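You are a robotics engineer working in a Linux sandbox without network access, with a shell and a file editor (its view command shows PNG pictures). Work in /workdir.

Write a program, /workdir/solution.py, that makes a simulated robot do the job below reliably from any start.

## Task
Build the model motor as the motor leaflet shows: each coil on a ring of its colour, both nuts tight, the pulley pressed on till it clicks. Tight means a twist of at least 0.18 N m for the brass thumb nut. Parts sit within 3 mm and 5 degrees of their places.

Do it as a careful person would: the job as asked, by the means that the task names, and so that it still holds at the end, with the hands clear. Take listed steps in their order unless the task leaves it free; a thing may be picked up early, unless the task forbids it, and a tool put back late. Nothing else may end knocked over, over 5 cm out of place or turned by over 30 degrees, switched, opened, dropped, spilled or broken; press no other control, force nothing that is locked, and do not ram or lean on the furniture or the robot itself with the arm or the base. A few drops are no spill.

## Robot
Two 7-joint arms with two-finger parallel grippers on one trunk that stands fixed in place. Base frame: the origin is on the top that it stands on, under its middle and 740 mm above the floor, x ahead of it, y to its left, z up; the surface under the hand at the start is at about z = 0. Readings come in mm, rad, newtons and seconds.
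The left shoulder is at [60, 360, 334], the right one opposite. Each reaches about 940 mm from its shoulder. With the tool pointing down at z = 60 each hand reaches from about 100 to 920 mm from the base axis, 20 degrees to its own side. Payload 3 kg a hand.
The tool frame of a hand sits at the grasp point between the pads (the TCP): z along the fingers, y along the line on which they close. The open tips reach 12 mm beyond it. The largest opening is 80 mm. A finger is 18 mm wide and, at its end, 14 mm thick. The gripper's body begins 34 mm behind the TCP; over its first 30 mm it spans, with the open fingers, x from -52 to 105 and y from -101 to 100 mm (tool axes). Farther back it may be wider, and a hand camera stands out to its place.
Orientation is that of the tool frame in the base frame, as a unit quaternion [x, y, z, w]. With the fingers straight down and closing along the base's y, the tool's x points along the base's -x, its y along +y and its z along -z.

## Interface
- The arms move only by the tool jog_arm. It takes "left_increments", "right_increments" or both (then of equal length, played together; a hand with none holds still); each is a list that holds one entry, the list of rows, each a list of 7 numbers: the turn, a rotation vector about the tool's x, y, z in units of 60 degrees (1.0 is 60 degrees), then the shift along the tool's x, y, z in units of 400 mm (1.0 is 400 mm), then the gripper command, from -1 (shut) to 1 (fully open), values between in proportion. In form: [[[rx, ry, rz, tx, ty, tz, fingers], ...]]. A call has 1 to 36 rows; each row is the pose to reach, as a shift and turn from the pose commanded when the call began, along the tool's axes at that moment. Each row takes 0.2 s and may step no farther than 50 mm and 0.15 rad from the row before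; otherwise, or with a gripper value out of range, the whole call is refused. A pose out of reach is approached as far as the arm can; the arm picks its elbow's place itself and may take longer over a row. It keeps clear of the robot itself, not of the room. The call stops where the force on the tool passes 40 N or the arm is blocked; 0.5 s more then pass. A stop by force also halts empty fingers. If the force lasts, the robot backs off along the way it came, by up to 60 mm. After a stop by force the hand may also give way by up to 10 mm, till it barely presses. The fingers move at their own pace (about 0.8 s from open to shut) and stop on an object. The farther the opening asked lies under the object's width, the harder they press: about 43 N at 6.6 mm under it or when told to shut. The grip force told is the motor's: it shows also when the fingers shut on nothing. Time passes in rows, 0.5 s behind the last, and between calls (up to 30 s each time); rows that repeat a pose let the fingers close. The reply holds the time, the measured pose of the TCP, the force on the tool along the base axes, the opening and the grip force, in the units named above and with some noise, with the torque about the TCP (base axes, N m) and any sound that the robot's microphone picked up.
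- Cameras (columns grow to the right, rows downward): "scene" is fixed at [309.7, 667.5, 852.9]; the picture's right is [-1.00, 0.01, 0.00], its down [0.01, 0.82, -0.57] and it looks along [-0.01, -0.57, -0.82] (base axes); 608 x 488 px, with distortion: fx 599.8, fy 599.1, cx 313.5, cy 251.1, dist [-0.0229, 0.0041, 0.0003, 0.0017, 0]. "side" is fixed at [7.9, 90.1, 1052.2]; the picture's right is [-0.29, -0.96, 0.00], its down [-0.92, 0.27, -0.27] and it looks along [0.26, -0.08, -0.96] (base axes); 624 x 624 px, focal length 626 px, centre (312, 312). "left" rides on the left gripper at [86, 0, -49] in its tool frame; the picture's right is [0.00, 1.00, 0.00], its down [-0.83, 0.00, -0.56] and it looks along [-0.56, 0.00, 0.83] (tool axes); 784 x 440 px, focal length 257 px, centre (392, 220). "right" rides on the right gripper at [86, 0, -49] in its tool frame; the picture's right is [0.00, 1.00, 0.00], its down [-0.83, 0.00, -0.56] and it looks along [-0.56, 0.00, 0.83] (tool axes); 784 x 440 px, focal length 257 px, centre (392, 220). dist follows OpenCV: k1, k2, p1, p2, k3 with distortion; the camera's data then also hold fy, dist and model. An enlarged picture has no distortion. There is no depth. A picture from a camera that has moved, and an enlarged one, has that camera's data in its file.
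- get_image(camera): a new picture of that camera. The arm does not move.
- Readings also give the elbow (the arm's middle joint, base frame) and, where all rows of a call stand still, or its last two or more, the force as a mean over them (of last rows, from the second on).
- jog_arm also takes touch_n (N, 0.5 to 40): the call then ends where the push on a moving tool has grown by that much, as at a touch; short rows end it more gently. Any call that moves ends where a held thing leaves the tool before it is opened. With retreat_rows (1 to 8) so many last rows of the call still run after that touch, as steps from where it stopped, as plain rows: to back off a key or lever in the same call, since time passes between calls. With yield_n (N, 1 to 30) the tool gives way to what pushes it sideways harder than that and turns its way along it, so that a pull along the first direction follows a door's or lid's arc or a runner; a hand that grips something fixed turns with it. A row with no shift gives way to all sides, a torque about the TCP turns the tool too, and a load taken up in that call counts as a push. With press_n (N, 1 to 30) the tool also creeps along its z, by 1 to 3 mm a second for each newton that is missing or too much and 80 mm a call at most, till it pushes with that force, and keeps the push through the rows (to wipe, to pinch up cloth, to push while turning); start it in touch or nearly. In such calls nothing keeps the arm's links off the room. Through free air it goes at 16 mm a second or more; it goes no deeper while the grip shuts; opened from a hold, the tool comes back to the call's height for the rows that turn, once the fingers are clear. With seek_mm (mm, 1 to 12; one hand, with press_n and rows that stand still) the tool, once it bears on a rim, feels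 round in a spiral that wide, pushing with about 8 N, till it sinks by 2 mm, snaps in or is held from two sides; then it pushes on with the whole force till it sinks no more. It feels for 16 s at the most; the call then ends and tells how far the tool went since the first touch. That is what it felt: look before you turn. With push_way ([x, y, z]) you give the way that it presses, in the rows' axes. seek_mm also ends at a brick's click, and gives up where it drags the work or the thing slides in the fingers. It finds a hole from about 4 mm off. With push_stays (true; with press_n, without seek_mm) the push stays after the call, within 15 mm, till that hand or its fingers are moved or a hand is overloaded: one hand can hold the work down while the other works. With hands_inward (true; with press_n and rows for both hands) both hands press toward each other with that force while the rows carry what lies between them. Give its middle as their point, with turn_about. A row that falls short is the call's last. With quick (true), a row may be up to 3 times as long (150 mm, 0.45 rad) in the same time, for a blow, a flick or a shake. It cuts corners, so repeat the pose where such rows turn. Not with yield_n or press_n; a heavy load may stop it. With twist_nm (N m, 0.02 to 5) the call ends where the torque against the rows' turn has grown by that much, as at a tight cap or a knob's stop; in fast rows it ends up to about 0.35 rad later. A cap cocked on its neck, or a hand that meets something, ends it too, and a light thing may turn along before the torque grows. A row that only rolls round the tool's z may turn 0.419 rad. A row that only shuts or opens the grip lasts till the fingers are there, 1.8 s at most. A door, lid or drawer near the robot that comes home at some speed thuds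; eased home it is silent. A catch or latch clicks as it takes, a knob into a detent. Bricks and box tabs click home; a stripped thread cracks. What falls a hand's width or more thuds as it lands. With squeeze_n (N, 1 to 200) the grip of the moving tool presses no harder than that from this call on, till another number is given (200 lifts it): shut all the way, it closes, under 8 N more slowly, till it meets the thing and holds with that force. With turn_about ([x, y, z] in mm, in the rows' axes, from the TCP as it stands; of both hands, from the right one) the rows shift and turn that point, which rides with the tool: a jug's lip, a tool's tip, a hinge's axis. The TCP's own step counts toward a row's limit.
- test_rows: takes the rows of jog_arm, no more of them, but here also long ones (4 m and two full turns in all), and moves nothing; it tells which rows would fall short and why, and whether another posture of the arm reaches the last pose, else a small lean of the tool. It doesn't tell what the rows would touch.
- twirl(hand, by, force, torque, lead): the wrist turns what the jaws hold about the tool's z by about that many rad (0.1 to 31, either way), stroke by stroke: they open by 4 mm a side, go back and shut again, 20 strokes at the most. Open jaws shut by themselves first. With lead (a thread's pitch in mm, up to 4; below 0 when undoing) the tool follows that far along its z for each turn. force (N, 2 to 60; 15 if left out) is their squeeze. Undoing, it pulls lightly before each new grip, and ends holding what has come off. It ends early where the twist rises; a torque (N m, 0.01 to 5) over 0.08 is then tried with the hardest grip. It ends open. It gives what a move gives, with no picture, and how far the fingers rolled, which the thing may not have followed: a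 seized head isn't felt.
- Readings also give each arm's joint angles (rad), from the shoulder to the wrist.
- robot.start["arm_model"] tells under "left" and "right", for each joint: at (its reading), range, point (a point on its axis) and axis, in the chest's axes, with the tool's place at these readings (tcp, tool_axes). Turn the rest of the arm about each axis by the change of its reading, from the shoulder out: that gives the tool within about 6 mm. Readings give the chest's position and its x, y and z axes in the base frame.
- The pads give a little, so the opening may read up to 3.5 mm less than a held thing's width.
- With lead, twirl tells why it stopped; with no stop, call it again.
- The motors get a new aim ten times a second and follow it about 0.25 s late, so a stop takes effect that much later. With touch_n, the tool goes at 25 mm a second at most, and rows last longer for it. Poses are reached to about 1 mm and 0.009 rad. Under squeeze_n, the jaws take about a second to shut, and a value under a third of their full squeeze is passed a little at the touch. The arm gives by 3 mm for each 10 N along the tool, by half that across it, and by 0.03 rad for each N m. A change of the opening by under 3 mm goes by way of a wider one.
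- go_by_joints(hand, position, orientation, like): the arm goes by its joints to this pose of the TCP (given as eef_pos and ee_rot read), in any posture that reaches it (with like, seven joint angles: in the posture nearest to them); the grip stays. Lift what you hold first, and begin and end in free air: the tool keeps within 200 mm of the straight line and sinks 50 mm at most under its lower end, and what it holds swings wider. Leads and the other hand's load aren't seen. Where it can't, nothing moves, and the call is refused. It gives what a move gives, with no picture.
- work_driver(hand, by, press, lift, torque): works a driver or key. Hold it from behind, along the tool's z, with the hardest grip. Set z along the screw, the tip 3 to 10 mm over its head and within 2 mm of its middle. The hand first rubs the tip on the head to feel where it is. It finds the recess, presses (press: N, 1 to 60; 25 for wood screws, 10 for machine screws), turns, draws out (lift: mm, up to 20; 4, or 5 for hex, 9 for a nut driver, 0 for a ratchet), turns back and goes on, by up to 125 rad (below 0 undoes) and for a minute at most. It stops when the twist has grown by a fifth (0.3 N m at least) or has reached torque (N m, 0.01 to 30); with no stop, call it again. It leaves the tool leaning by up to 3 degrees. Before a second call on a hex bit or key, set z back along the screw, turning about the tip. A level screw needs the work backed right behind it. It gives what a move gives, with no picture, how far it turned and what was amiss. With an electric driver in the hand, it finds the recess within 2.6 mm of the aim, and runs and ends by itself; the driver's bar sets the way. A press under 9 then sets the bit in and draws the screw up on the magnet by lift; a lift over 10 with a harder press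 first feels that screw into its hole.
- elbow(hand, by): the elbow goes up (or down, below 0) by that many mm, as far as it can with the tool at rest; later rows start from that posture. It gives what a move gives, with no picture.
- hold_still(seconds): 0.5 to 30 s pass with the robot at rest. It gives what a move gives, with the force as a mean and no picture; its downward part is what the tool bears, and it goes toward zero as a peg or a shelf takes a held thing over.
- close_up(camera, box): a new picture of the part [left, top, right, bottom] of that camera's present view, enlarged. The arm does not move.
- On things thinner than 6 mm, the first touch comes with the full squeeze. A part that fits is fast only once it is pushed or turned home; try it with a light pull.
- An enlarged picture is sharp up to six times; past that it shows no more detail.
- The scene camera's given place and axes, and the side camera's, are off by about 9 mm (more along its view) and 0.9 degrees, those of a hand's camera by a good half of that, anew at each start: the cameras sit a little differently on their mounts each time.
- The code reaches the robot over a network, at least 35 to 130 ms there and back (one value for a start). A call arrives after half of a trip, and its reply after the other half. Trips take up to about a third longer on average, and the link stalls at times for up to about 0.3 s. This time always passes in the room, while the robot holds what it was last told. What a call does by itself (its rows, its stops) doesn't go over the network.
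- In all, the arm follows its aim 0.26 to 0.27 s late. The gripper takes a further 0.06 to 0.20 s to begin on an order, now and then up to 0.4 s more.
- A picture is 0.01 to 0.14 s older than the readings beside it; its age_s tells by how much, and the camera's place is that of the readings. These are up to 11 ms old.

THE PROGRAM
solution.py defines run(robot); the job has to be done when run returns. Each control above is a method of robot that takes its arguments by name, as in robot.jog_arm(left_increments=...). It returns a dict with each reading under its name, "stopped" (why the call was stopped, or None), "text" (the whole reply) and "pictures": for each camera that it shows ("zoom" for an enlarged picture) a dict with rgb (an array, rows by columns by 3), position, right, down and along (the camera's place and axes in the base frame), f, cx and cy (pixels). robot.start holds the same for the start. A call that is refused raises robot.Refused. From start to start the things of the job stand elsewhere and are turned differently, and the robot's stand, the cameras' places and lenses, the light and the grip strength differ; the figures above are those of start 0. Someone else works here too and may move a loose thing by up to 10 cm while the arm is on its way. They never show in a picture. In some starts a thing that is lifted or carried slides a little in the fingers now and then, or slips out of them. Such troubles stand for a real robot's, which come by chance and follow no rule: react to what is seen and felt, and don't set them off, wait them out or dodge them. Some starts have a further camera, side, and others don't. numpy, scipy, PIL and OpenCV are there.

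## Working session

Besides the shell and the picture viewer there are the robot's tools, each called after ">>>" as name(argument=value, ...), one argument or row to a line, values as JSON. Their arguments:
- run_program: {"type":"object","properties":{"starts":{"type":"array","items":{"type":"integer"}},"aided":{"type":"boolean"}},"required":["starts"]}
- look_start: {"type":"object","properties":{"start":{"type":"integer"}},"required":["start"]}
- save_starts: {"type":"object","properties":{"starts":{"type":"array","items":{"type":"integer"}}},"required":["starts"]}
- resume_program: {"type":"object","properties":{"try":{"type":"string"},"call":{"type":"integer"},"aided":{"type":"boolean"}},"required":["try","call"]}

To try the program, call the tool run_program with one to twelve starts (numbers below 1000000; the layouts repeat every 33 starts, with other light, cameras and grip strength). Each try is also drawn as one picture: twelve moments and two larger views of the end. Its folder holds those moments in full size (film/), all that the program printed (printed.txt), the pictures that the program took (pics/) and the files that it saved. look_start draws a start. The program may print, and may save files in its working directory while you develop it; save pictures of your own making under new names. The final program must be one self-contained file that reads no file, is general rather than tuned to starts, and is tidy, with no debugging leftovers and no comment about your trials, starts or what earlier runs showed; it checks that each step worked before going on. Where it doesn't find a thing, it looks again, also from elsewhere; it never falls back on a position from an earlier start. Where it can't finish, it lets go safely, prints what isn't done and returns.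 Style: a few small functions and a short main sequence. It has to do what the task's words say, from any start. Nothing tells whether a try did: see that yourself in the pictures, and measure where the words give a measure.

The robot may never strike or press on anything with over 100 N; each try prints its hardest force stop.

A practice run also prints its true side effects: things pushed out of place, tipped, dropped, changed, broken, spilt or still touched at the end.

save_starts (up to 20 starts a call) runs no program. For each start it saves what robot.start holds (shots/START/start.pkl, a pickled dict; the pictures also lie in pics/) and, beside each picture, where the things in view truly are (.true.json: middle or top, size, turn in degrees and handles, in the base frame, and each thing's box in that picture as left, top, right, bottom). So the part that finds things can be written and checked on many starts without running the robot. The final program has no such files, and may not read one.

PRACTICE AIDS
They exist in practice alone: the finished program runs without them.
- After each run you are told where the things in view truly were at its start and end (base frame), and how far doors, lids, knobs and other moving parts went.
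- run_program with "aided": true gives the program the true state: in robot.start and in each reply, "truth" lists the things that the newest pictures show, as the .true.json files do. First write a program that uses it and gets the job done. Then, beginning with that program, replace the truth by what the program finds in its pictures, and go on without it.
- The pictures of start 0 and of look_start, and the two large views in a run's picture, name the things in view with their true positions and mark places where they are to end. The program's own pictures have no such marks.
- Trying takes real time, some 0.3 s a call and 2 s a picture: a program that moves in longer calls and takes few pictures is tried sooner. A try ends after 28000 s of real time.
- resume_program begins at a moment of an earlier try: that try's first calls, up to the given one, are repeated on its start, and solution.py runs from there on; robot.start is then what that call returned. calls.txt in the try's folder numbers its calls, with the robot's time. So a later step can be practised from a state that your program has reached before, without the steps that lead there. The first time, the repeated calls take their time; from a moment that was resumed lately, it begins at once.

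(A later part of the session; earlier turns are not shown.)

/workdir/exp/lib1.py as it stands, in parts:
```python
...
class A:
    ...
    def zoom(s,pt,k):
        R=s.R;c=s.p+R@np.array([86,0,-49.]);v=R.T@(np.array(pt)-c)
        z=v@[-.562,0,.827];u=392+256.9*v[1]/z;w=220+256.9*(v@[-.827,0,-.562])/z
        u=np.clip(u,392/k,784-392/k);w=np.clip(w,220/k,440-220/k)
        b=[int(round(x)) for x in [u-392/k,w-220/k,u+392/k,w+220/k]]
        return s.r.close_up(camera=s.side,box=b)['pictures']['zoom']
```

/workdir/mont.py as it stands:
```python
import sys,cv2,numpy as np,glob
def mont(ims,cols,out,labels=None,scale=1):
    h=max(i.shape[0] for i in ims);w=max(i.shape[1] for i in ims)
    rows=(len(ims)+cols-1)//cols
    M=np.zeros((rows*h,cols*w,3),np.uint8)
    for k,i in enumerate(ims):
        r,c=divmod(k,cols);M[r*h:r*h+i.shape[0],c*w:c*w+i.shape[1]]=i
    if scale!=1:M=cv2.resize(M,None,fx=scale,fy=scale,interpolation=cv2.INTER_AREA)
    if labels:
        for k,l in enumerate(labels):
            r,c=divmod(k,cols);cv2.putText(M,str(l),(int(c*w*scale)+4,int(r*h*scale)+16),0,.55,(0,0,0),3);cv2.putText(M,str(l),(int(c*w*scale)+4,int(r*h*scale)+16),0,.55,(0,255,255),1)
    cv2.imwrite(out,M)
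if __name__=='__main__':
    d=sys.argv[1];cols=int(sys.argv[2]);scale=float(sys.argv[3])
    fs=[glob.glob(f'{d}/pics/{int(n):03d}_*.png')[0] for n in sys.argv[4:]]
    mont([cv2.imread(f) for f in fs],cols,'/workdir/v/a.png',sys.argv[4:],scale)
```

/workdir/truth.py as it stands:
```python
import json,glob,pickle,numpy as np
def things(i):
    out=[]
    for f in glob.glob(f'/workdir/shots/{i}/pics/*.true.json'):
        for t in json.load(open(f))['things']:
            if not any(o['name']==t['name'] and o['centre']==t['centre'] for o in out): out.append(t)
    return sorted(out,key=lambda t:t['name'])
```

>>> run_program(
  starts=[0,1,4,5,7,9,11,19,20,21,22,29],
)

```text
start 0: the program ran to its end; ended at 6 s after 8 calls; force stops 0; side effects: none; picture: runs/007_start0/film.png
truly, at the start (base frame, mm): red coil middle [493.0, 323.0, 12.0], turned -106.0 degrees; yellow coil middle [172.0, 171.0, 12.0], turned -48.0 degrees; blue coil middle [297.0, 331.0, 12.0], turned 114.0 degrees; red coil middle [259.0, 221.0, 12.0], turned -152.0 degrees; yellow coil middle [462.0, 393.0, 12.0], turned -53.0 degrees; blue coil middle [237.0, 322.0, 12.0], turned -76.0 degrees; spacer tube middle [251.0, -303.0, 50.0], turned -84.0 degrees; spacer tube middle [354.0, -155.0, 50.0], turned -84.0 degrees; bronze bush middle [460.0, -228.0, 9.0], turned 97.0 degrees; magnet rotor middle [342.0, -253.0, 56.0], turned -84.0 degrees; bearing bridge middle [435.0, 255.0, 5.0], turned -90.0 degrees; bronze bush middle [192.0, -99.0, 9.0], turned 90.0 degrees; brass thumb nut middle [197.0, 35.0, 8.0], turned -42.0 degrees; brass thumb nut middle [436.0, 1.0, 8.0], turned -90.0 degrees; belt pulley middle [251.0, 396.0, 8.0], turned 7.0 degrees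; motor leaflet middle [595.0, 53.0, 133.0], turned -86.0 degrees
truly, at the end (base frame, mm): red coil middle [493.0, 323.0, 12.0], turned -106.0 degrees; yellow coil middle [172.0, 171.0, 12.0], turned -48.0 degrees; blue coil middle [297.0, 331.0, 12.0], turned 114.0 degrees; red coil middle [259.0, 221.0, 12.0], turned -152.0 degrees; yellow coil middle [462.0, 393.0, 12.0], turned -53.0 degrees; blue coil middle [237.0, 322.0, 12.0], turned -76.0 degrees; spacer tube middle [251.0, -303.0, 50.0], turned -84.0 degrees; spacer tube middle [354.0, -155.0, 50.0], turned -84.0 degrees; bronze bush middle [460.0, -228.0, 9.0], turned 97.0 degrees; magnet rotor middle [342.0, -253.0, 56.0], turned -84.0 degrees; bearing bridge middle [435.0, 255.0, 5.0], turned -90.0 degrees; bronze bush middle [192.0, -99.0, 9.0], turned 90.0 degrees; brass thumb nut middle [197.0, 35.0, 8.0], turned -42.0 degrees; brass thumb nut middle [436.0, 1.0, 8.0], turned -90.0 degrees; belt pulley middle [251.0, 396.0, 8.0], turned 7.0 degrees; rotor stand middle [309.0, -235.0, 17.0], turned -84.0 degrees
left to [502.4 232.4 400. ] err [ 0.3 -1.   0.1] [ 0.   -0.11  0.  ] t 1.2 real 1.2 None [-0.6, -0.5, 0.0] w 80.2 0.1 []
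right to [ 520.  -265.2  400. ] err [0.7 0.3 0.1] [ 0.   -0.11  0.  ] t 2.6 real 1.2 None [0.0, 0.1, 0.1] w 80.0 0.1 []
right to [ 422.2 -280.   411.2] err [ 0.5  0.3 -0. ] [-0.04 -0.28  0.25] t 4.2 real 1.5 None [0.1, 0.9, -0.2] w 80.0 0.0 []
    q [ 0.17 -0.2  -0.01  2.05  0.09  1.87  0.16] [-0.05 -0.    0.05  0.    0.   -0.   -0.01] fk err [-0.4  0.1 -0.7]
left to [422.2 280.  411.2] err [-0.4 -0.1 -0.1] [-0.08 -0.17  0.14] t 5.9 real 1.4 None [0.3, -0.2, 0.3] w 80.2 0.1 []
    q [ 0.17 -0.2  -0.01  2.05  0.09  1.87  0.16] [-0.06 -0.01  0.05  0.01  0.01 -0.   -0.01] fk err [-0.4  0.4 -0. ]

start 1: the program ran to its end; ended at 6 s after 8 calls; force stops 0; side effects: none; picture: runs/007_start1/film.png
truly, at the start (base frame, mm): red coil middle [97.0, 182.0, 12.0], turned 55.0 degrees; yellow coil middle [288.0, 272.0, 12.0], turned 32.0 degrees; blue coil middle [149.0, 32.0, 12.0], turned -26.0 degrees; red coil middle [179.0, 242.0, 12.0], turned -52.0 degrees; yellow coil middle [287.0, 189.0, 12.0], turned 68.0 degrees; blue coil middle [253.0, 367.0, 12.0], turned -75.0 degrees; spacer tube middle [269.0, -302.0, 50.0], turned -105.0 degrees; spacer tube middle [417.0, -200.0, 50.0], turned -105.0 degrees; bronze bush middle [145.0, -193.0, 9.0], turned -179.0 degrees; magnet rotor middle [372.0, -288.0, 56.0], turned -105.0 degrees; bearing bridge middle [457.0, 197.0, 5.0], turned -95.0 degrees; bronze bush middle [299.0, -101.0, 9.0], turned -88.0 degrees; brass thumb nut middle [376.0, 168.0, 8.0], turned 170.0 degrees; brass thumb nut middle [533.0, 323.0, 8.0], turned -128.0 degrees; belt pulley middle [199.0, 156.0, 8.0], turned 7.0 degrees; press lever middle [884.0, -47.0, 337.0], turned to -0.0 degrees (shut 0.0, open 90.0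)
truly, at the end (base frame, mm): red coil middle [97.0, 182.0, 12.0], turned 55.0 degrees; yellow coil middle [288.0, 272.0, 12.0], turned 32.0 degrees; blue coil middle [149.0, 32.0, 12.0], turned -26.0 degrees; red coil middle [179.0, 242.0, 12.0], turned -52.0 degrees; yellow coil middle [287.0, 189.0, 12.0], turned 68.0 degrees; blue coil middle [253.0, 367.0, 12.0], turned -75.0 degrees; spacer tube middle [269.0, -302.0, 50.0], turned -105.0 degrees; spacer tube middle [417.0, -200.0, 50.0], turned -105.0 degrees; bronze bush middle [145.0, -193.0, 9.0], turned -179.0 degrees; magnet rotor middle [372.0, -288.0, 56.0], turned -105.0 degrees; bearing bridge middle [457.0, 197.0, 5.0], turned -95.0 degrees; bronze bush middle [299.0, -101.0, 9.0], turned -88.0 degrees; brass thumb nut middle [376.0, 168.0, 8.0], turned 170.0 degrees; brass thumb nut middle [533.0, 323.0, 8.0], turned -128.0 degrees; belt pulley middle [199.0, 156.0, 8.0], turned 7.0 degrees; rotor stand middle [348.0, -259.0, 17.0], turned -105.0 degrees
truly, parts that move: press lever turns from 0 (shut) to 90 (open) degrees: -0 at the start, -0 to -0 on the way, -0 at the end
left to [486.1 236.1 400. ] err [ 0.1 -0.2  0.6] [0. 0. 0.] t 1.4 real 1.4 None [0.3, -0.2, 0.6] w 80.1 0.0 ['head pan, tilt: [-0.024, 1.141]']
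right to [ 520.  -194.9  400. ] err [-0.2 -0.5 -0.4] [ 0.   -0.23  0.  ] t 2.5 real 1.1 None [-0.6, 0.0, 0.3] w 79.8 0.1 ['head pan, tilt: [-0.024, 1.141]']
left to [422.2 280.  411.2] err [ 0.1  0.2 -0.3] [-0.11 -0.28  0.03] t 4.2 real 1.5 None [0.3, -0.9, -0.6] w 80.1 0.0 ['head pan, tilt: [-0.024, 1.141]']
    q [ 0.17 -0.2  -0.01  2.05  0.09  1.87  0.16] [-0.05 -0.    0.05  0.    0.01 -0.   -0.01] fk err [ 0.  -0.4  0.1]
right to [ 422.2 -280.   411.2] err [ 0.  -0.1 -0.1] [ 0.14 -0.06  0.08] t 5.9 real 1.5 None [-0.1, 0.2, -0.1] w 79.8 0.0 ['head pan, tilt: [-0.024, 1.141]']
    q [ 0.17 -0.2  -0.01  2.05  0.09  1.87  0.16] [ 0. -0. -0.  0.  0. -0. -0.] fk err [-0.4 -0.  -0.1]

start 4: the program ran to its end; ended at 8 s after 9 calls; force stops 0; side effects: none; picture: runs/007_start4/film.png
truly, at the start (base frame, mm): red coil middle [448.0, 169.0, 12.0], turned -51.0 degrees; yellow coil middle [439.0, 282.0, 12.0], turned 31.0 degrees; blue coil middle [140.0, 120.0, 12.0], turned 138.0 degrees; red coil middle [441.0, 518.0, 12.0], turned 124.0 degrees; yellow coil middle [498.0, 442.0, 12.0], turned -92.0 degrees; blue coil middle [148.0, 223.0, 12.0], turned 138.0 degrees; spacer tube middle [255.0, -159.0, 50.0], turned -94.0 degrees; spacer tube middle [381.0, -30.0, 50.0], turned -94.0 degrees; bronze bush middle [190.0, 29.0, 9.0], turned -122.0 degrees; magnet rotor middle [372.0, -217.0, 52.0], turned 18.0 degrees; bearing bridge middle [446.0, 369.0, 5.0], turned 172.0 degrees; bronze bush middle [246.0, -237.0, 9.0], turned -85.0 degrees; brass thumb nut middle [276.0, 398.0, 8.0], turned 45.0 degrees; brass thumb nut middle [218.0, 461.0, 8.0], turned -6.0 degrees; belt pulley middle [236.0, 287.0, 8.0], turned -154.0 degrees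; motor leaflet middle [598.0, 105.0, 133.0], turned -88.0 degrees
truly, at the end (base frame, mm): red coil middle [448.0, 169.0, 12.0], turned -51.0 degrees; yellow coil middle [439.0, 282.0, 12.0], turned 31.0 degrees; blue coil middle [140.0, 120.0, 12.0], turned 138.0 degrees; red coil middle [441.0, 518.0, 12.0], turned 124.0 degrees; yellow coil middle [498.0, 442.0, 12.0], turned -92.0 degrees; blue coil middle [148.0, 223.0, 12.0], turned 138.0 degrees; spacer tube middle [255.0, -159.0, 50.0], turned -94.0 degrees; spacer tube middle [381.0, -30.0, 50.0], turned -94.0 degrees; bronze bush middle [190.0, 29.0, 9.0], turned -122.0 degrees; magnet rotor middle [372.0, -217.0, 52.0], turned 18.0 degrees; bearing bridge middle [446.0, 369.0, 5.0], turned 172.0 degrees; bronze bush middle [246.0, -237.0, 9.0], turned -85.0 degrees; brass thumb nut middle [276.0, 398.0, 8.0], turned 45.0 degrees; brass thumb nut middle [218.0, 461.0, 8.0], turned -6.0 degrees; belt pulley middle [236.0, 287.0, 8.0], turned -154.0 degrees; motor leaflet middle [598.0, 105.0, 133.0], turned -88.0 degrees
left to [491.8 399.  400. ] err [-2.3  2.2  0.8] [ 0.   -0.11  0.  ] t 1.4 real 1.6 None [0.8, 0.2, 0.0] w 80.0 0.0 []
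right to [485.1  -3.7 400. ] err [-0.5 -1.3  1.9] [ 0.   -0.11  0.  ] t 2.9 real 1.4 None [1.2, -0.1, -0.1] w 79.9 0.1 []
right to [ 422.2 -280.   411.2] err [-0.1 -0.2 -0.1] [ 0.19 -0.03 -0.18] t 4.7 real 1.8 None [0.5, 0.5, -0.1] w 79.9 0.1 []
    q [ 0.17 -0.2  -0.01  2.05  0.09  1.87  0.16] [ 0.  0. -0.  0.  0. -0.  0.] fk err [ 0.  -0.1 -1. ]
left to [422.2 280.  411.2] err [-0.3  0.2 -0.6] [ 0.03 -0.03  0.11] t 6.4 real 1.8 None [0.6, -0.6, -0.6] w 80.0 0.1 []
    q [ 0.17 -0.2  -0.01  2.05  0.09  1.87  0.16] [-0.02 -0.    0.02  0.    0.   -0.   -0.  ] fk err [-0.2 -0.1 -0.1]
right to [ 422.2 -280.   411.2] err [-0.1  0.  -0.2] [ 0.08 -0.03 -0.14] t 7.2 real 2.3 None [0.8, -0.3, -0.3] w 79.9 0.2 []
    q [ 0.17 -0.2  -0.01  2.05  0.09  1.87  0.16] [ 0.  0. -0.  0.  0.  0.  0.] fk err [-0.  -0.  -0.1]

start 5: the program ran to its end; ended at 7 s after 9 calls; force stops 0; side effects: none; picture: runs/007_start5/film.png
truly, at the start (base frame, mm): red coil middle [330.0, 235.0, 12.0], turned -82.0 degrees; yellow coil middle [91.0, 165.0, 12.0], turned -67.0 degrees; blue coil middle [67.0, 80.0, 12.0], turned -117.0 degrees; red coil middle [144.0, 150.0, 12.0], turned 102.0 degrees; yellow coil middle [134.0, -8.0, 12.0], turned 67.0 degrees; blue coil middle [206.0, 216.0, 12.0], turned -129.0 degrees; spacer tube middle [232.0, -301.0, 50.0], turned -99.0 degrees; spacer tube middle [369.0, -184.0, 50.0], turned -99.0 degrees; bronze bush middle [199.0, -354.0, 12.0], turned 173.0 degrees; magnet rotor middle [408.0, -332.0, 52.0], turned -141.0 degrees; bearing bridge middle [558.0, 321.0, 5.0], turned 39.0 degrees; bronze bush middle [157.0, -139.0, 9.0], turned -90.0 degrees; brass thumb nut middle [194.0, -92.0, 8.0], turned -8.0 degrees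; brass thumb nut middle [230.0, 382.0, 8.0], turned 169.0 degrees; belt pulley middle [435.0, 133.0, 8.0], turned 149.0 degrees; motor leaflet middle [580.0, -17.0, 133.0], turned -91.0 degrees
truly, at the end (base frame, mm): red coil middle [330.0, 235.0, 12.0], turned -82.0 degrees; yellow coil middle [91.0, 165.0, 12.0], turned -67.0 degrees; blue coil middle [67.0, 80.0, 12.0], turned -117.0 degrees; red coil middle [144.0, 150.0, 12.0], turned 102.0 degrees; yellow coil middle [134.0, -8.0, 12.0], turned 67.0 degrees; blue coil middle [206.0, 216.0, 12.0], turned -129.0 degrees; spacer tube middle [232.0, -301.0, 50.0], turned -99.0 degrees; spacer tube middle [369.0, -184.0, 50.0], turned -99.0 degrees; bronze bush middle [199.0, -354.0, 12.0], turned 173.0 degrees; magnet rotor middle [408.0, -332.0, 52.0], turned -141.0 degrees; bearing bridge middle [558.0, 321.0, 5.0], turned 39.0 degrees; bronze bush middle [157.0, -139.0, 9.0], turned -90.0 degrees; brass thumb nut middle [194.0, -92.0, 8.0], turned -8.0 degrees; brass thumb nut middle [230.0, 382.0, 8.0], turned 169.0 degrees; belt pulley middle [435.0, 133.0, 8.0], turned 149.0 degrees; rotor stand middle [306.0, -250.0, 17.0], turned -99.0 degrees
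left to [520.  118.5 400. ] err [ 0.2 -0.7 -0.7] [ 0.   -0.11  0.  ] t 1.0 real 0.9 None [0.5, -0.4, -0.3] w 79.9 0.0 ['head pan, tilt: [0.079, 1.122]']
right to [ 428.4 -350.7  400. ] err [-1.1  0.3  1.1] [0. 0. 0.] t 2.2 real 1.1 None [-0.2, -0.6, -0.7] w 80.1 0.0 ['head pan, tilt: [0.079, 1.122]']
left to [422.2 280.  411.2] err [-0.3  0.6  0.1] [ 0.   -0.17  0.  ] t 3.9 real 1.6 None [0.0, -0.3, 0.0] w 79.9 0.1 ['head pan, tilt: [0.079, 1.122]']
    q [ 0.17 -0.2  -0.01  2.05  0.09  1.87  0.16] [ 0.05 -0.   -0.05  0.   -0.01 -0.    0.01] fk err [0.  0.1 0. ]
right to [ 422.2 -280.   411.2] err [-0.3  0.4  0.1] [ 0.14 -0.17  0.08] t 5.5 real 1.4 None [-0.3, 0.8, 0.4] w 80.1 0.0 ['head pan, tilt: [0.079, 1.122]']
    q [ 0.17 -0.2  -0.01  2.05  0.09  1.87  0.16] [-0.03 -0.    0.02  0.    0.   -0.   -0.01] fk err [ 0.3 -0.2  0.3]
left to [422.2 280.  411.2] err [ 0.1 -0.1 -0.1] [ 0.08 -0.17 -0.14] t 6.3 real 1.9 None [-0.6, -0.4, -1.1] w 79.9 0.1 ['head pan, tilt: [0.079, 1.122]']
    q [ 0.17 -0.2  -0.01  2.05  0.09  1.87  0.16] [ 0.05  0.   -0.04  0.   -0.01 -0.    0.01] fk err [-0.4  0.1 -0.8]

start 7: the program ran to its end; ended at 6 s after 9 calls; force stops 0; side effects: none; picture: runs/007_start7/film.png
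truly, at the start (base frame, mm): red coil middle [210.0, 267.0, 12.0], turned 141.0 degrees; yellow coil middle [97.0, -31.0, 12.0], turned 18.0 degrees; blue coil middle [336.0, 149.0, 12.0], turned 15.0 degrees; red coil middle [279.0, 83.0, 12.0], turned -42.0 degrees; yellow coil middle [40.0, 145.0, 12.0], turned 153.0 degrees; blue coil middle [179.0, -65.0, 12.0], turned 56.0 degrees; spacer tube middle [279.0, -420.0, 50.0], turned -88.0 degrees; spacer tube middle [391.0, -280.0, 50.0], turned -88.0 degrees; bronze bush middle [369.0, -471.0, 12.0], turned -176.0 degrees; magnet rotor middle [373.0, -376.0, 56.0], turned -88.0 degrees; bearing bridge middle [442.0, 148.0, 5.0], turned -91.0 degrees; bronze bush middle [196.0, -240.0, 9.0], turned -69.0 degrees; brass thumb nut middle [216.0, 107.0, 8.0], turned 152.0 degrees; brass thumb nut middle [299.0, 217.0, 8.0], turned 180.0 degrees; belt pulley middle [129.0, 42.0, 8.0], turned 151.0 degrees; motor leaflet middle [593.0, -40.0, 133.0], turned -93.0 degrees
truly, at the end (base frame, mm): red coil middle [210.0, 267.0, 12.0], turned 141.0 degrees; yellow coil middle [97.0, -31.0, 12.0], turned 18.0 degrees; blue coil middle [336.0, 149.0, 12.0], turned 15.0 degrees; red coil middle [279.0, 83.0, 12.0], turned -42.0 degrees; yellow coil middle [40.0, 145.0, 12.0], turned 153.0 degrees; blue coil middle [179.0, -65.0, 12.0], turned 56.0 degrees; spacer tube middle [279.0, -420.0, 50.0], turned -88.0 degrees; spacer tube middle [391.0, -280.0, 50.0], turned -88.0 degrees; bronze bush middle [369.0, -471.0, 12.0], turned -176.0 degrees; magnet rotor middle [373.0, -376.0, 56.0], turned -88.0 degrees; bearing bridge middle [442.0, 148.0, 5.0], turned -91.0 degrees; bronze bush middle [196.0, -240.0, 9.0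], turned -69.0 degrees; brass thumb nut middle [216.0, 107.0, 8.0], turned 152.0 degrees; brass thumb nut middle [299.0, 217.0, 8.0], turned 180.0 degrees; belt pulley middle [129.0, 42.0, 8.0], turned 151.0 degrees; plug-in link middle [370.0, 381.0, 30.0], turned 90.0 degrees
left to [520.  140.5 400. ] err [-0.5 -0.5  1.1] [ 0.   -0.23  0.  ] t 1.2 real 1.4 None [0.9, -0.6, -0.9] w 80.2 0.1 []
right to [ 416.5 -346.4  400. ] err [-1.  -0.3  1. ] [ 0.   -0.23  0.  ] t 2.2 real 1.1 None [-0.3, 0.1, 1.0] w 80.0 0.1 []
left to [422.2 280.  411.2] err [-0.3  0.3  0.1] [-0.29 -0.17 -0.15] t 3.8 real 1.5 None [-0.3, 0.1, 0.5] w 80.2 0.1 []
    q [ 0.17 -0.2  -0.01  2.05  0.09  1.87  0.16] [ 0.06 -0.   -0.06  0.   -0.   -0.    0.01] fk err [-0.1 -0.6 -0.3]
right to [ 422.2 -280.   411.2] err [0.2 0.3 0.2] [-0.19 -0.28  0.18] t 5.4 real 1.6 None [0.1, 0.4, 0.8] w 80.0 0.1 []
    q [ 0.17 -0.2  -0.01  2.05  0.09  1.87  0.16] [-0.02 -0.    0.02  0.   -0.   -0.   -0.  ] fk err [-0.5  0.3 -0.1]
left to [422.2 280.  411.2] err [ 0.  -0.1 -0.2] [-0.18 -0.06 -0.19] t 6.2 real 2.2 None [-0.3, -0.3, 0.4] w 80.2 0.0 []
    q [ 0.17 -0.2  -0.01  2.05  0.09  1.87  0.16] [ 0.06 -0.   -0.06  0.   -0.01 -0.    0.01] fk err [-0.1  0.3 -0.4]

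start 9: the program ran to its end; ended at 7 s after 8 calls; force stops 0; side effects: none; picture: runs/007_start9/film.png
truly, at the start (base frame, mm): red coil middle [352.0, 177.0, 12.0], turned -171.0 degrees; yellow coil middle [480.0, 274.0, 12.0], turned 177.0 degrees; blue coil middle [286.0, 74.0, 12.0], turned -53.0 degrees; red coil middle [263.0, 180.0, 12.0], turned 126.0 degrees; yellow coil middle [345.0, 103.0, 12.0], turned -16.0 degrees; blue coil middle [165.0, -14.0, 12.0], turned -7.0 degrees; spacer tube middle [262.0, -372.0, 50.0], turned -90.0 degrees; spacer tube middle [380.0, -236.0, 50.0], turned -90.0 degrees; bronze bush middle [367.0, -430.0, 9.0], turned -47.0 degrees; magnet rotor middle [117.0, -140.0, 52.0], turned -91.0 degrees; bearing bridge middle [408.0, 168.0, 5.0], turned -89.0 degrees; bronze bush middle [221.0, -456.0, 9.0], turned 12.0 degrees; brass thumb nut middle [100.0, 161.0, 8.0], turned -116.0 degrees; brass thumb nut middle [156.0, 239.0, 8.0], turned -64.0 degrees; belt pulley middle [150.0, 50.0, 8.0], turned 34.0 degrees; motor leaflet middle [597.0, -74.0, 133.0], turned -89.0 degrees
truly, at the end (base frame, mm): red coil middle [352.0, 177.0, 12.0], turned -171.0 degrees; yellow coil middle [480.0, 274.0, 12.0], turned 177.0 degrees; blue coil middle [286.0, 74.0, 12.0], turned -53.0 degrees; red coil middle [263.0, 180.0, 12.0], turned 126.0 degrees; yellow coil middle [345.0, 103.0, 12.0], turned -16.0 degrees; blue coil middle [165.0, -14.0, 12.0], turned -7.0 degrees; spacer tube middle [262.0, -372.0, 50.0], turned -90.0 degrees; spacer tube middle [380.0, -236.0, 50.0], turned -90.0 degrees; bronze bush middle [367.0, -430.0, 9.0], turned -47.0 degrees; magnet rotor middle [117.0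, -140.0, 52.0], turned -91.0 degrees; bearing bridge middle [408.0, 168.0, 5.0], turned -89.0 degrees; bronze bush middle [221.0, -456.0, 9.0], turned 12.0 degrees; brass thumb nut middle [100.0, 161.0, 8.0], turned -116.0 degrees; brass thumb nut middle [156.0, 239.0, 8.0], turned -64.0 degrees; belt pulley middle [150.0, 50.0, 8.0], turned 34.0 degrees; plug-in link middle [370.0, 381.0, 30.0], turned 90.0 degrees
left to [520.  170.9 400. ] err [ 0.  -0.3  1.2] [ 0.   -0.23  0.  ] t 1.2 real 1.2 None [0.5, 0.0, -0.5] w 80.1 0.1 []
right to [ 520.  -244.5  400. ] err [-0.4  0.   0.1] [ 0.   -0.23  0.  ] t 2.8 real 1.3 None [-0.5, -0.1, -0.4] w 80.0 0.1 []
right to [ 422.2 -280.   411.2] err [ 0.   0.3 -0.1] [ 0.11 -0.17 -0.03] t 4.5 real 1.4 None [0.7, -0.5, 0.1] w 80.0 0.0 []
    q [ 0.17 -0.2  -0.01  2.05  0.09  1.87  0.16] [-0.04 -0.    0.04  0.    0.01 -0.   -0.01] fk err [ 0.2 -0.2 -0.3]
left to [422.2 280.  411.2] err [ 0.2 -0.3  0.5] [-0.32 -0.06 -0.26] t 6.2 real 1.6 None [-0.2, -0.6, 0.0] w 80.1 0.1 []
    q [ 0.17 -0.2  -0.01  2.05  0.09  1.87  0.16] [ 0.03  0.   -0.03  0.   -0.   -0.   -0.  ] fk err [-0.1 -0.4 -0.8]

start 11: the program ran to its end; ended at 6 s after 8 calls; force stops 0; side effects: none; picture: runs/007_start11/film.png
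truly, at the start (base frame, mm): red coil middle [178.0, 230.0, 12.0], turned -140.0 degrees; yellow coil middle [53.0, -69.0, 12.0], turned 15.0 degrees; blue coil middle [137.0, 40.0, 12.0], turned -169.0 degrees; red coil middle [19.0, 237.0, 12.0], turned 1.0 degrees; yellow coil middle [205.0, 169.0, 12.0], turned 47.0 degrees; blue coil middle [153.0, -74.0, 12.0], turned -110.0 degrees; spacer tube middle [240.0, -309.0, 50.0], turned -86.0 degrees; spacer tube middle [349.0, -166.0, 50.0], turned -86.0 degrees; bronze bush middle [197.0, -400.0, 9.0], turned -71.0 degrees; magnet rotor middle [398.0, -372.0, 52.0], turned -174.0 degrees; bearing bridge middle [345.0, 254.0, 5.0], turned -95.0 degrees; bronze bush middle [403.0, -98.0, 9.0], turned 155.0 degrees; brass thumb nut middle [445.0, 235.0, 8.0], turned -3.0 degrees; brass thumb nut middle [396.0, 73.0, 8.0], turned -5.0 degrees; belt pulley middle [4.0, 126.0, 8.0], turned 169.0 degrees; motor leaflet middle [547.0, -27.0, 133.0], turned -92.0 degrees
truly, at the end (base frame, mm): red coil middle [178.0, 230.0, 12.0], turned -140.0 degrees; yellow coil middle [53.0, -69.0, 12.0], turned 15.0 degrees; blue coil middle [137.0, 40.0, 12.0], turned -169.0 degrees; red coil middle [19.0, 237.0, 12.0], turned 1.0 degrees; yellow coil middle [205.0, 169.0, 12.0], turned 47.0 degrees; blue coil middle [153.0, -74.0, 12.0], turned -110.0 degrees; spacer tube middle [240.0, -309.0, 50.0], turned -86.0 degrees; spacer tube middle [349.0, -166.0, 50.0], turned -86.0 degrees; bronze bush middle [197.0, -400.0, 9.0], turned -71.0 degrees; magnet rotor middle [398.0, -372.0, 52.0], turned -174.0 degrees; bearing bridge middle [345.0, 254.0, 5.0], turned -95.0 degrees; bronze bush middle [403.0, -98.0, 9.0],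 turned 155.0 degrees; brass thumb nut middle [445.0, 235.0, 8.0], turned -3.0 degrees; brass thumb nut middle [396.0, 73.0, 8.0], turned -5.0 degrees; belt pulley middle [4.0, 126.0, 8.0], turned 169.0 degrees; plug-in link middle [320.0, 431.0, 30.0], turned 90.0 degrees
truly, parts that move: press lever turns from 0 (shut) to 90 (open) degrees: -0 at the start, -0 to -0 on the way, -0 at the end
left to [520.  263.9 400. ] err [ 0.2  0.5 -1.1] [ 0.   -0.11  0.  ] t 1.2 real 1.1 None [-0.5, -0.3, -0.2] w 80.3 0.0 []
right to [ 497.3 -178.7  400. ] err [ 0.6 -0.1  0.9] [ 0.   -0.11  0.  ] t 2.2 real 1.0 None [0.4, 0.6, 0.7] w 80.0 0.1 []
left to [422.2 280.  411.2] err [-0.4 -0.3 -0.1] [ 0.18 -0.03  0.19] t 3.9 real 1.4 None [-0.3, 0.0, 1.0] w 80.3 0.1 []
    q [ 0.17 -0.2  -0.01  2.05  0.09  1.87  0.16] [-0.07 -0.    0.07  0.    0.01  0.   -0.01] fk err [-0.2 -0.1 -0.2]
right to [ 422.2 -280.   411.2] err [ 0.4 -0.5 -0.3] [-0.08  0.08  0.14] t 5.5 real 1.5 None [-0.3, 0.6, 0.5] w 80.0 0.0 []
    q [ 0.17 -0.2  -0.01  2.05  0.09  1.87  0.16] [ 0.02  0.   -0.01 -0.   -0.   -0.   -0.  ] fk err [-0.1 -0.   0.1]

start 19: the program ran to its end; ended at 10 s after 9 calls; force stops 0; side effects: none; picture: runs/007_start19/film.png
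truly, at the start (base frame, mm): red coil middle [362.0, 401.0, 12.0], turned 123.0 degrees; yellow coil middle [82.0, 502.0, 12.0], turned 119.0 degrees; blue coil middle [435.0, 162.0, 12.0], turned -72.0 degrees; red coil middle [284.0, 450.0, 12.0], turned 168.0 degrees; yellow coil middle [218.0, 458.0, 12.0], turned -110.0 degrees; blue coil middle [388.0, 486.0, 12.0], turned -174.0 degrees; spacer tube middle [237.0, -49.0, 50.0], turned -91.0 degrees; spacer tube middle [358.0, 84.0, 50.0], turned -91.0 degrees; bronze bush middle [175.0, -91.0, 9.0], turned 35.0 degrees; magnet rotor middle [349.0, -198.0, 52.0], turned 69.0 degrees; bearing bridge middle [354.0, 576.0, 5.0], turned -165.0 degrees; bronze bush middle [149.0, 106.0, 9.0], turned -40.0 degrees; brass thumb nut middle [429.0, 334.0, 8.0], turned -133.0 degrees; brass thumb nut middle [180.0, 285.0, 8.0], turned 146.0 degrees; belt pulley middle [179.0, 370.0, 8.0], turned 78.0 degrees; motor leaflet middle [576.0, 227.0, 133.0], turned -90.0 degrees
truly, at the end (base frame, mm): red coil middle [362.0, 401.0, 12.0], turned 123.0 degrees; yellow coil middle [82.0, 502.0, 12.0], turned 119.0 degrees; blue coil middle [435.0, 162.0, 12.0], turned -72.0 degrees; red coil middle [284.0, 450.0, 12.0], turned 168.0 degrees; yellow coil middle [218.0, 458.0, 12.0], turned -110.0 degrees; blue coil middle [388.0, 486.0, 12.0], turned -174.0 degrees; spacer tube middle [237.0, -49.0, 50.0], turned -91.0 degrees; spacer tube middle [358.0, 84.0, 50.0], turned -91.0 degrees; bronze bush middle [175.0, -91.0, 9.0], turned 35.0 degrees; magnet rotor middle [349.0, -198.0, 52.0], turned 69.0 degrees; bearing bridge middle [354.0, 576.0, 5.0], turned -165.0 degrees; bronze bush middle [149.0, 106.0, 9.0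], turned -40.0 degrees; brass thumb nut middle [429.0, 334.0, 8.0], turned -133.0 degrees; brass thumb nut middle [180.0, 285.0, 8.0], turned 146.0 degrees; belt pulley middle [179.0, 370.0, 8.0], turned 78.0 degrees; motor leaflet middle [576.0, 227.0, 133.0], turned -90.0 degrees
left to [ 68.4 779.7 400. ] err [ 0.4 -0.4  1.3] [0. 0. 0.] t 1.0 real 0.9 None [0.0, -0.6, -0.5] w 80.4 0.0 []
right to [520.   37.2 400. ] err [0.  0.1 0. ] [ 0.   -0.23  0.  ] t 2.4 real 1.3 None [-0.6, -0.4, 0.1] w 79.9 0.0 []
right to [ 422.2 -280.   411.2] err [ 0.   0.7 -0.4] [ 0.03 -0.03  0.11] t 4.8 real 2.0 None [-0.3, 0.4, 0.0] w 79.9 0.0 []
    q [ 0.17 -0.2  -0.01  2.05  0.09  1.87  0.16] [-0.    0.    0.01 -0.    0.   -0.   -0.  ] fk err [ 0.2 -0.2  0.3]
left to [422.2 280.  411.2] err [ 0.4 -0.6  0.3] [ 0.11 -0.03 -0.03] t 8.3 real 3.2 None [0.0, 0.0, -0.7] w 80.4 0.1 []
    q [ 0.17 -0.2  -0.01  2.05  0.09  1.87  0.16] [-0.02  0.    0.02 -0.    0.    0.   -0.  ] fk err [ 0.1  0.3 -0. ]
right to [ 422.2 -280.   411.2] err [-0.5  0.1 -0.2] [ 0.   -0.03  0.  ] t 9.9 real 2.6 None [0.4, -0.1, -0.1] w 79.9 0.0 []
    q [ 0.17 -0.2  -0.01  2.05  0.09  1.87  0.16] [-0. -0.  0.  0. -0. -0. -0.] fk err [ 0.2 -0.7  0.1]

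start 20: the program ran to its end; ended at 7 s after 8 calls; force stops 0; side effects: none; picture: runs/007_start20/film.png
truly, at the start (base frame, mm): red coil middle [429.0, -7.0, 12.0], turned -94.0 degrees; yellow coil middle [438.0, 48.0, 12.0], turned 10.0 degrees; blue coil middle [162.0, 48.0, 12.0], turned 20.0 degrees; red coil middle [398.0, 236.0, 12.0], turned 5.0 degrees; yellow coil middle [221.0, 249.0, 12.0], turned 37.0 degrees; blue coil middle [203.0, 409.0, 12.0], turned 62.0 degrees; spacer tube middle [296.0, -271.0, 50.0], turned -88.0 degrees; spacer tube middle [409.0, -130.0, 50.0], turned -88.0 degrees; bronze bush middle [240.0, -125.0, 12.0], turned -83.0 degrees; magnet rotor middle [438.0, -346.0, 44.0], turned 21.0 degrees; bearing bridge middle [504.0, 407.0, 5.0], turned -113.0 degrees; bronze bush middle [295.0, -326.0, 9.0], turned 175.0 degrees; brass thumb nut middle [327.0, 187.0, 8.0], turned 23.0 degrees; brass thumb nut middle [241.0, 194.0, 8.0], turned 98.0 degrees; belt pulley middle [440.0, 117.0, 8.0], turned 163.0 degrees; rotor stand middle [359.0, -206.0, 17.0], turned -88.0 degrees
truly, at the end (base frame, mm): red coil middle [429.0, -7.0, 12.0], turned -94.0 degrees; yellow coil middle [438.0, 48.0, 12.0], turned 10.0 degrees; blue coil middle [162.0, 48.0, 12.0], turned 20.0 degrees; red coil middle [398.0, 236.0, 12.0], turned 5.0 degrees; yellow coil middle [221.0, 249.0, 12.0], turned 37.0 degrees; blue coil middle [203.0, 409.0, 12.0], turned 62.0 degrees; spacer tube middle [296.0, -271.0, 50.0], turned -88.0 degrees; spacer tube middle [409.0, -130.0, 50.0], turned -88.0 degrees; bronze bush middle [240.0, -125.0, 12.0], turned -83.0 degrees; magnet rotor middle [438.0, -346.0, 44.0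], turned 21.0 degrees; bearing bridge middle [504.0, 407.0, 5.0], turned -113.0 degrees; bronze bush middle [295.0, -326.0, 9.0], turned 175.0 degrees; brass thumb nut middle [327.0, 187.0, 8.0], turned 23.0 degrees; brass thumb nut middle [241.0, 194.0, 8.0], turned 98.0 degrees; belt pulley middle [440.0, 117.0, 8.0], turned 163.0 degrees; rotor stand middle [359.0, -206.0, 17.0], turned -88.0 degrees
left to [520.  258.2 400. ] err [-0.8 -2.   0.8] [ 0.   -0.23  0.11] t 1.2 real 1.1 None [0.1, 1.4, -0.8] w 79.8 0.1 []
right to [ 508.  -227.3  400. ] err [ 0.  -0.5  0. ] [ 0.   -0.11  0.11] t 2.7 real 1.4 None [-0.4, 0.2, -0.8] w 80.0 0.1 []
left to [422.2 280.  411.2] err [0.2 0.3 0.3] [ 0.   -0.17  0.  ] t 4.4 real 1.5 None [0.4, 0.1, 0.5] w 79.8 0.0 []
    q [ 0.17 -0.2  -0.01  2.05  0.09  1.87  0.16] [-0.07 -0.    0.06  0.    0.01 -0.   -0.01] fk err [-0.6 -0.5  0. ]
right to [ 422.2 -280.   411.2] err [-0.1  0.4  0.5] [ 0.   -0.17  0.  ] t 6.2 real 1.6 None [0.4, -0.1, -0.3] w 80.0 0.2 []
    q [ 0.17 -0.2  -0.01  2.05  0.09  1.87  0.16] [-0.01 -0.    0.01  0.    0.   -0.   -0.  ] fk err [-0.1 -0.9 -0.6]

start 21: the program ran to its end; ended at 6 s after 9 calls; force stops 0; side effects: none; picture: runs/007_start21/film.png
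truly, at the start (base frame, mm): red coil middle [289.0, -39.0, 12.0], turned 80.0 degrees; yellow coil middle [112.0, -135.0, 12.0], turned -24.0 degrees; blue coil middle [90.0, 27.0, 12.0], turned -15.0 degrees; red coil middle [416.0, 70.0, 12.0], turned 13.0 degrees; yellow coil middle [173.0, -162.0, 12.0], turned 2.0 degrees; blue coil middle [301.0, 89.0, 12.0], turned 156.0 degrees; spacer tube middle [200.0, -575.0, 50.0], turned -103.0 degrees; spacer tube middle [345.0, -469.0, 50.0], turned -103.0 degrees; bronze bush middle [157.0, -206.0, 9.0], turned -94.0 degrees; magnet rotor middle [303.0, -557.0, 56.0], turned -103.0 degrees; bearing bridge middle [450.0, -161.0, 5.0], turned -84.0 degrees; bronze bush middle [422.0, -314.0, 9.0], turned -61.0 degrees; brass thumb nut middle [322.0, -91.0, 8.0], turned -164.0 degrees; brass thumb nut middle [429.0, -15.0, 8.0], turned -116.0 degrees; belt pulley middle [232.0, 14.0, 8.0], turned -3.0 degrees; motor leaflet middle [611.0, -314.0, 133.0], turned -88.0 degrees
truly, at the end (base frame, mm): red coil middle [289.0, -39.0, 12.0], turned 80.0 degrees; yellow coil middle [112.0, -135.0, 12.0], turned -24.0 degrees; blue coil middle [90.0, 27.0, 12.0], turned -15.0 degrees; red coil middle [416.0, 70.0, 12.0], turned 13.0 degrees; yellow coil middle [173.0, -162.0, 12.0], turned 2.0 degrees; blue coil middle [301.0, 89.0, 12.0], turned 156.0 degrees; spacer tube middle [200.0, -575.0, 50.0], turned -103.0 degrees; spacer tube middle [345.0, -469.0, 50.0], turned -103.0 degrees; bronze bush middle [157.0, -206.0, 9.0], turned -94.0 degrees; magnet rotor middle [303.0, -557.0, 56.0], turned -103.0 degrees; bearing bridge middle [450.0, -161.0, 5.0], turned -84.0 degrees; bronze bush middle [422.0, -314.0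, 9.0], turned -61.0 degrees; brass thumb nut middle [322.0, -91.0, 8.0], turned -164.0 degrees; brass thumb nut middle [429.0, -15.0, 8.0], turned -116.0 degrees; belt pulley middle [232.0, 14.0, 8.0], turned -3.0 degrees; motor leaflet middle [611.0, -314.0, 133.0], turned -88.0 degrees
left to [520.  -45.9 400. ] err [-0.7  0.8 -0.9] [0.   0.   0.11] t 1.2 real 1.1 None [1.4, 0.9, -0.9] w 80.3 0.2 []
right to [ 473.9 -513.9  400. ] err [-0.4  0.3 -1.4] [0.   0.   0.11] t 2.1 real 0.9 None [0.5, -1.2, -0.2] w 79.9 0.0 []
left to [422.2 280.  411.2] err [ 0.   0.1 -0.1] [ 0.03 -0.17  0.11] t 3.7 real 1.6 None [0.5, 0.5, -0.3] w 80.3 0.1 []
    q [ 0.17 -0.2  -0.01  2.05  0.09  1.87  0.16] [-0. -0.  0.  0. -0. -0.  0.] fk err [ 0.  -0.3 -0.4]
right to [ 422.2 -280.   411.2] err [ 0.1  0.3 -0. ] [-0.22 -0.17  0.07] t 5.3 real 1.6 None [-0.2, 1.1, 0.6] w 79.9 0.1 []
    q [ 0.17 -0.2  -0.01  2.05  0.09  1.87  0.16] [-0.   -0.    0.01  0.   -0.   -0.    0.  ] fk err [-0.  -0.5 -0.6]
left to [422.2 280.  411.2] err [-0.1 -0.2  0.1] [ 0.22 -0.03 -0.07] t 6.1 real 1.8 None [0.7, 0.2, 0.0] w 80.3 0.0 []
    q [ 0.17 -0.2  -0.01  2.05  0.09  1.87  0.16] [-0.  0.  0.  0. -0.  0.  0.] fk err [-0.   0.5 -0.5]

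start 22: the program ran to its end; ended at 7 s after 9 calls; force stops 0; side effects: none; picture: runs/007_start22/film.png
truly, at the start (base frame, mm): red coil middle [140.0, -65.0, 12.0], turned -44.0 degrees; yellow coil middle [135.0, -517.0, 12.0], turned -63.0 degrees; blue coil middle [305.0, -198.0, 12.0], turned -33.0 degrees; red coil middle [351.0, -53.0, 12.0], turned 127.0 degrees; yellow coil middle [279.0, -122.0, 12.0], turned -137.0 degrees; blue coil middle [18.0, -228.0, 12.0], turned 145.0 degrees; spacer tube middle [224.0, -761.0, 50.0], turned -93.0 degrees; spacer tube middle [349.0, -632.0, 50.0], turned -93.0 degrees; bronze bush middle [369.0, -432.0, 9.0], turned 58.0 degrees; magnet rotor middle [40.0, -625.0, 52.0], turned 102.0 degrees; bearing bridge middle [389.0, -232.0, 5.0], turned -90.0 degrees; bronze bush middle [417.0, -486.0, 12.0], turned -115.0 degrees; brass thumb nut middle [71.0, -194.0, 8.0], turned 89.0 degrees; brass thumb nut middle [383.0, -470.0, 8.0], turned 75.0 degrees; belt pulley middle [231.0, -258.0, 8.0], turned -84.0 degrees; motor leaflet middle [550.0, -457.0, 133.0], turned -94.0 degrees
truly, at the end (base frame, mm): red coil middle [140.0, -65.0, 12.0], turned -44.0 degrees; yellow coil middle [135.0, -517.0, 12.0], turned -63.0 degrees; blue coil middle [305.0, -198.0, 12.0], turned -33.0 degrees; red coil middle [351.0, -53.0, 12.0], turned 127.0 degrees; yellow coil middle [279.0, -122.0, 12.0], turned -137.0 degrees; blue coil middle [18.0, -228.0, 12.0], turned 145.0 degrees; spacer tube middle [224.0, -761.0, 50.0], turned -93.0 degrees; spacer tube middle [349.0, -632.0, 50.0], turned -93.0 degrees; bronze bush middle [369.0, -432.0, 9.0], turned 58.0 degrees; magnet rotor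 middle [40.0, -625.0, 52.0], turned 102.0 degrees; bearing bridge middle [389.0, -232.0, 5.0], turned -90.0 degrees; bronze bush middle [417.0, -486.0, 12.0], turned -115.0 degrees; brass thumb nut middle [71.0, -194.0, 8.0], turned 89.0 degrees; brass thumb nut middle [383.0, -470.0, 8.0], turned 75.0 degrees; belt pulley middle [231.0, -258.0, 8.0], turned -84.0 degrees; rectifier leaflet middle [534.0, 320.0, 133.0], turned -90.0 degrees
left to [ 520.  -105.5  400. ] err [ 1.3 -0.3  1.9] [ 0.   -0.11  0.  ] t 1.0 real 1.3 None [0.0, -0.4, 0.0] w 80.1 0.0 []
right to [ 398.4 -528.4  400. ] err [-0.4  0.3 -0.3] [ 0.   -0.11  0.  ] t 2.0 real 1.1 None [-0.8, 0.4, 0.5] w 80.0 0.0 []
left to [422.2 280.  411.2] err [0.2 0.7 0.1] [-0.03 -0.17 -0.11] t 3.8 real 1.8 None [-0.1, -0.3, 0.3] w 80.1 0.0 []
    q [ 0.17 -0.2  -0.01  2.05  0.09  1.87  0.16] [ 0.02  0.   -0.02  0.   -0.   -0.   -0.  ] fk err [ 0.2  0.2 -0.4]
right to [ 422.2 -280.   411.2] err [0.3 0.9 0.3] [-0.14  0.08 -0.08] t 5.8 real 2.0 None [-0.3, -0.2, 0.0] w 80.0 0.1 []
    q [ 0.17 -0.2  -0.01  2.05  0.09  1.87  0.16] [-0.  0.  0. -0.  0.  0.  0.] fk err [-0.3 -0.5 -0.1]
left to [422.2 280.  411.2] err [-0.2  0.6 -0.1] [-0.03 -0.03 -0.11] t 6.7 real 2.2 None [-0.9, -0.4, -0.5] w 80.1 0.0 []
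    q [ 0.17 -0.2  -0.01  2.05  0.09  1.87  0.16] [ 0.02 -0.   -0.02  0.   -0.   -0.   -0.  ] fk err [-0.2 -0.3 -0.1]

start 29: the program ran to its end; ended at 7 s after 9 calls; force stops 0; side effects: none; picture: runs/007_start29/film.png
truly, at the start (base frame, mm): red coil middle [105.0, 42.0, 12.0], turned -10.0 degrees; yellow coil middle [98.0, 156.0, 12.0], turned 177.0 degrees; blue coil middle [191.0, 306.0, 12.0], turned -120.0 degrees; red coil middle [254.0, 145.0, 12.0], turned 53.0 degrees; yellow coil middle [178.0, 193.0, 12.0], turned 98.0 degrees; blue coil middle [-13.0, 179.0, 12.0], turned 18.0 degrees; spacer tube middle [253.0, -349.0, 50.0], turned -75.0 degrees; spacer tube middle [331.0, -187.0, 50.0], turned -75.0 degrees; bronze bush middle [310.0, 125.0, 9.0], turned -70.0 degrees; magnet rotor middle [24.0, -183.0, 52.0], turned -27.0 degrees; bearing bridge middle [368.0, 252.0, 5.0], turned -84.0 degrees; bronze bush middle [129.0, -39.0, 9.0], turned -52.0 degrees; brass thumb nut middle [571.0, 217.0, 8.0], turned -25.0 degrees; brass thumb nut middle [150.0, 103.0, 8.0], turned 82.0 degrees; belt pulley middle [278.0, 270.0, 8.0], turned -52.0 degrees; dynamo trainer drain button middle [797.0, 145.0, 98.0], slid to -0.0 (shut 0.0, open 3.0)
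truly, at the end (base frame, mm): red coil middle [105.0, 42.0, 12.0], turned -10.0 degrees; yellow coil middle [98.0, 156.0, 12.0], turned 177.0 degrees; blue coil middle [191.0, 306.0, 12.0], turned -120.0 degrees; red coil middle [254.0, 145.0, 12.0], turned 53.0 degrees; yellow coil middle [178.0, 193.0, 12.0], turned 98.0 degrees; blue coil middle [-13.0, 179.0, 12.0], turned 18.0 degrees; spacer tube middle [253.0, -349.0, 50.0], turned -75.0 degrees; spacer tube middle [331.0, -187.0, 50.0], turned -75.0 degrees; bronze bush middle [310.0, 125.0, 9.0], turned -70.0 degrees; magnet rotor middle [24.0, -183.0, 52.0], turned -27.0 degrees; bearing bridge middle [368.0, 252.0, 5.0], turned -84.0 degrees; bronze bush middle [129.0, -39.0, 9.0], turned -52.0 degrees; brass thumb nut middle [571.0, 217.0, 8.0], turned -25.0 degrees; brass thumb nut middle [150.0, 103.0, 8.0], turned 82.0 degrees; belt pulley middle [278.0, 270.0, 8.0], turned -52.0 degrees; motor leaflet middle [558.0, -75.0, 133.0], turned -90.0 degrees
truly, parts that move: dynamo trainer drain button slides from 0 (shut) to 3 (open) mm: -0 at the start, -0 to -0 on the way, -0 at the end
left to [520.  136.2 400. ] err [-4.1  0.9  0.2] [ 0.   -0.23  0.  ] t 1.6 real 1.9 None [0.1, -0.2, 0.3] w 79.9 0.2 []
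right to [ 485.6 -319.9  400. ] err [-0.7  3.2  0.1] [ 0.   -0.11  0.  ] t 2.6 real 0.9 None [-0.9, -1.3, -0.3] w 80.1 0.0 []
left to [422.2 280.  411.2] err [-1.  -0.3  0.7] [-0.25 -0.06 -0.04] t 4.2 real 1.6 None [0.0, -0.2, 0.9] w 79.9 0.0 []
    q [ 0.17 -0.2  -0.01  2.05  0.09  1.87  0.16] [-0. -0.  0.  0.  0. -0. -0.] fk err [ 0.4 -0.1 -0. ]
right to [ 422.2 -280.   411.2] err [-0.4 -0.1  0.1] [-0.11 -0.39  0.03] t 5.8 real 1.6 None [0.1, -0.7, 0.6] w 80.1 0.1 []
    q [ 0.17 -0.2  -0.01  2.05  0.09  1.87  0.16] [-0.02 -0.01  0.01  0.    0.   -0.   -0.  ] fk err [-0.2 -0.5 -0. ]
left to [422.2 280.  411.2] err [-0.9 -0.5  0.5] [-0.14 -0.03 -0.08] t 6.6 real 2.0 None [0.4, -0.4, 0.5] w 79.9 0.0 []
    q [ 0.17 -0.2  -0.01  2.05  0.09  1.87  0.16] [-0. -0.  0. -0.  0.  0. -0.] fk err [0.5 0.1 0.2]
```

```bash
cd /workdir; ls runs; grep -l REF runs/*/printed.txt
```

```text
003_start0
004_start0
005_start0
006_start0
007_start0
007_start1
007_start11
007_start19
007_start20
007_start21
007_start22
007_start29
007_start4
007_start5
007_start7
007_start9
runs/006_start0/printed.txt
```

```bash
cd /workdir
python3 -c "
import glob,cv2
from mont import mont
ims=[];lab=[]
for s in (1,4,9,19,20,22):
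    for f in sorted(glob.glob(f'runs/007_start{s}/pics/*zoom.png')): ims.append(cv2.imread(f));lab.append(s)
mont(ims,3,'v/a.png',lab,.82)
"
```

```text
(no output)
```

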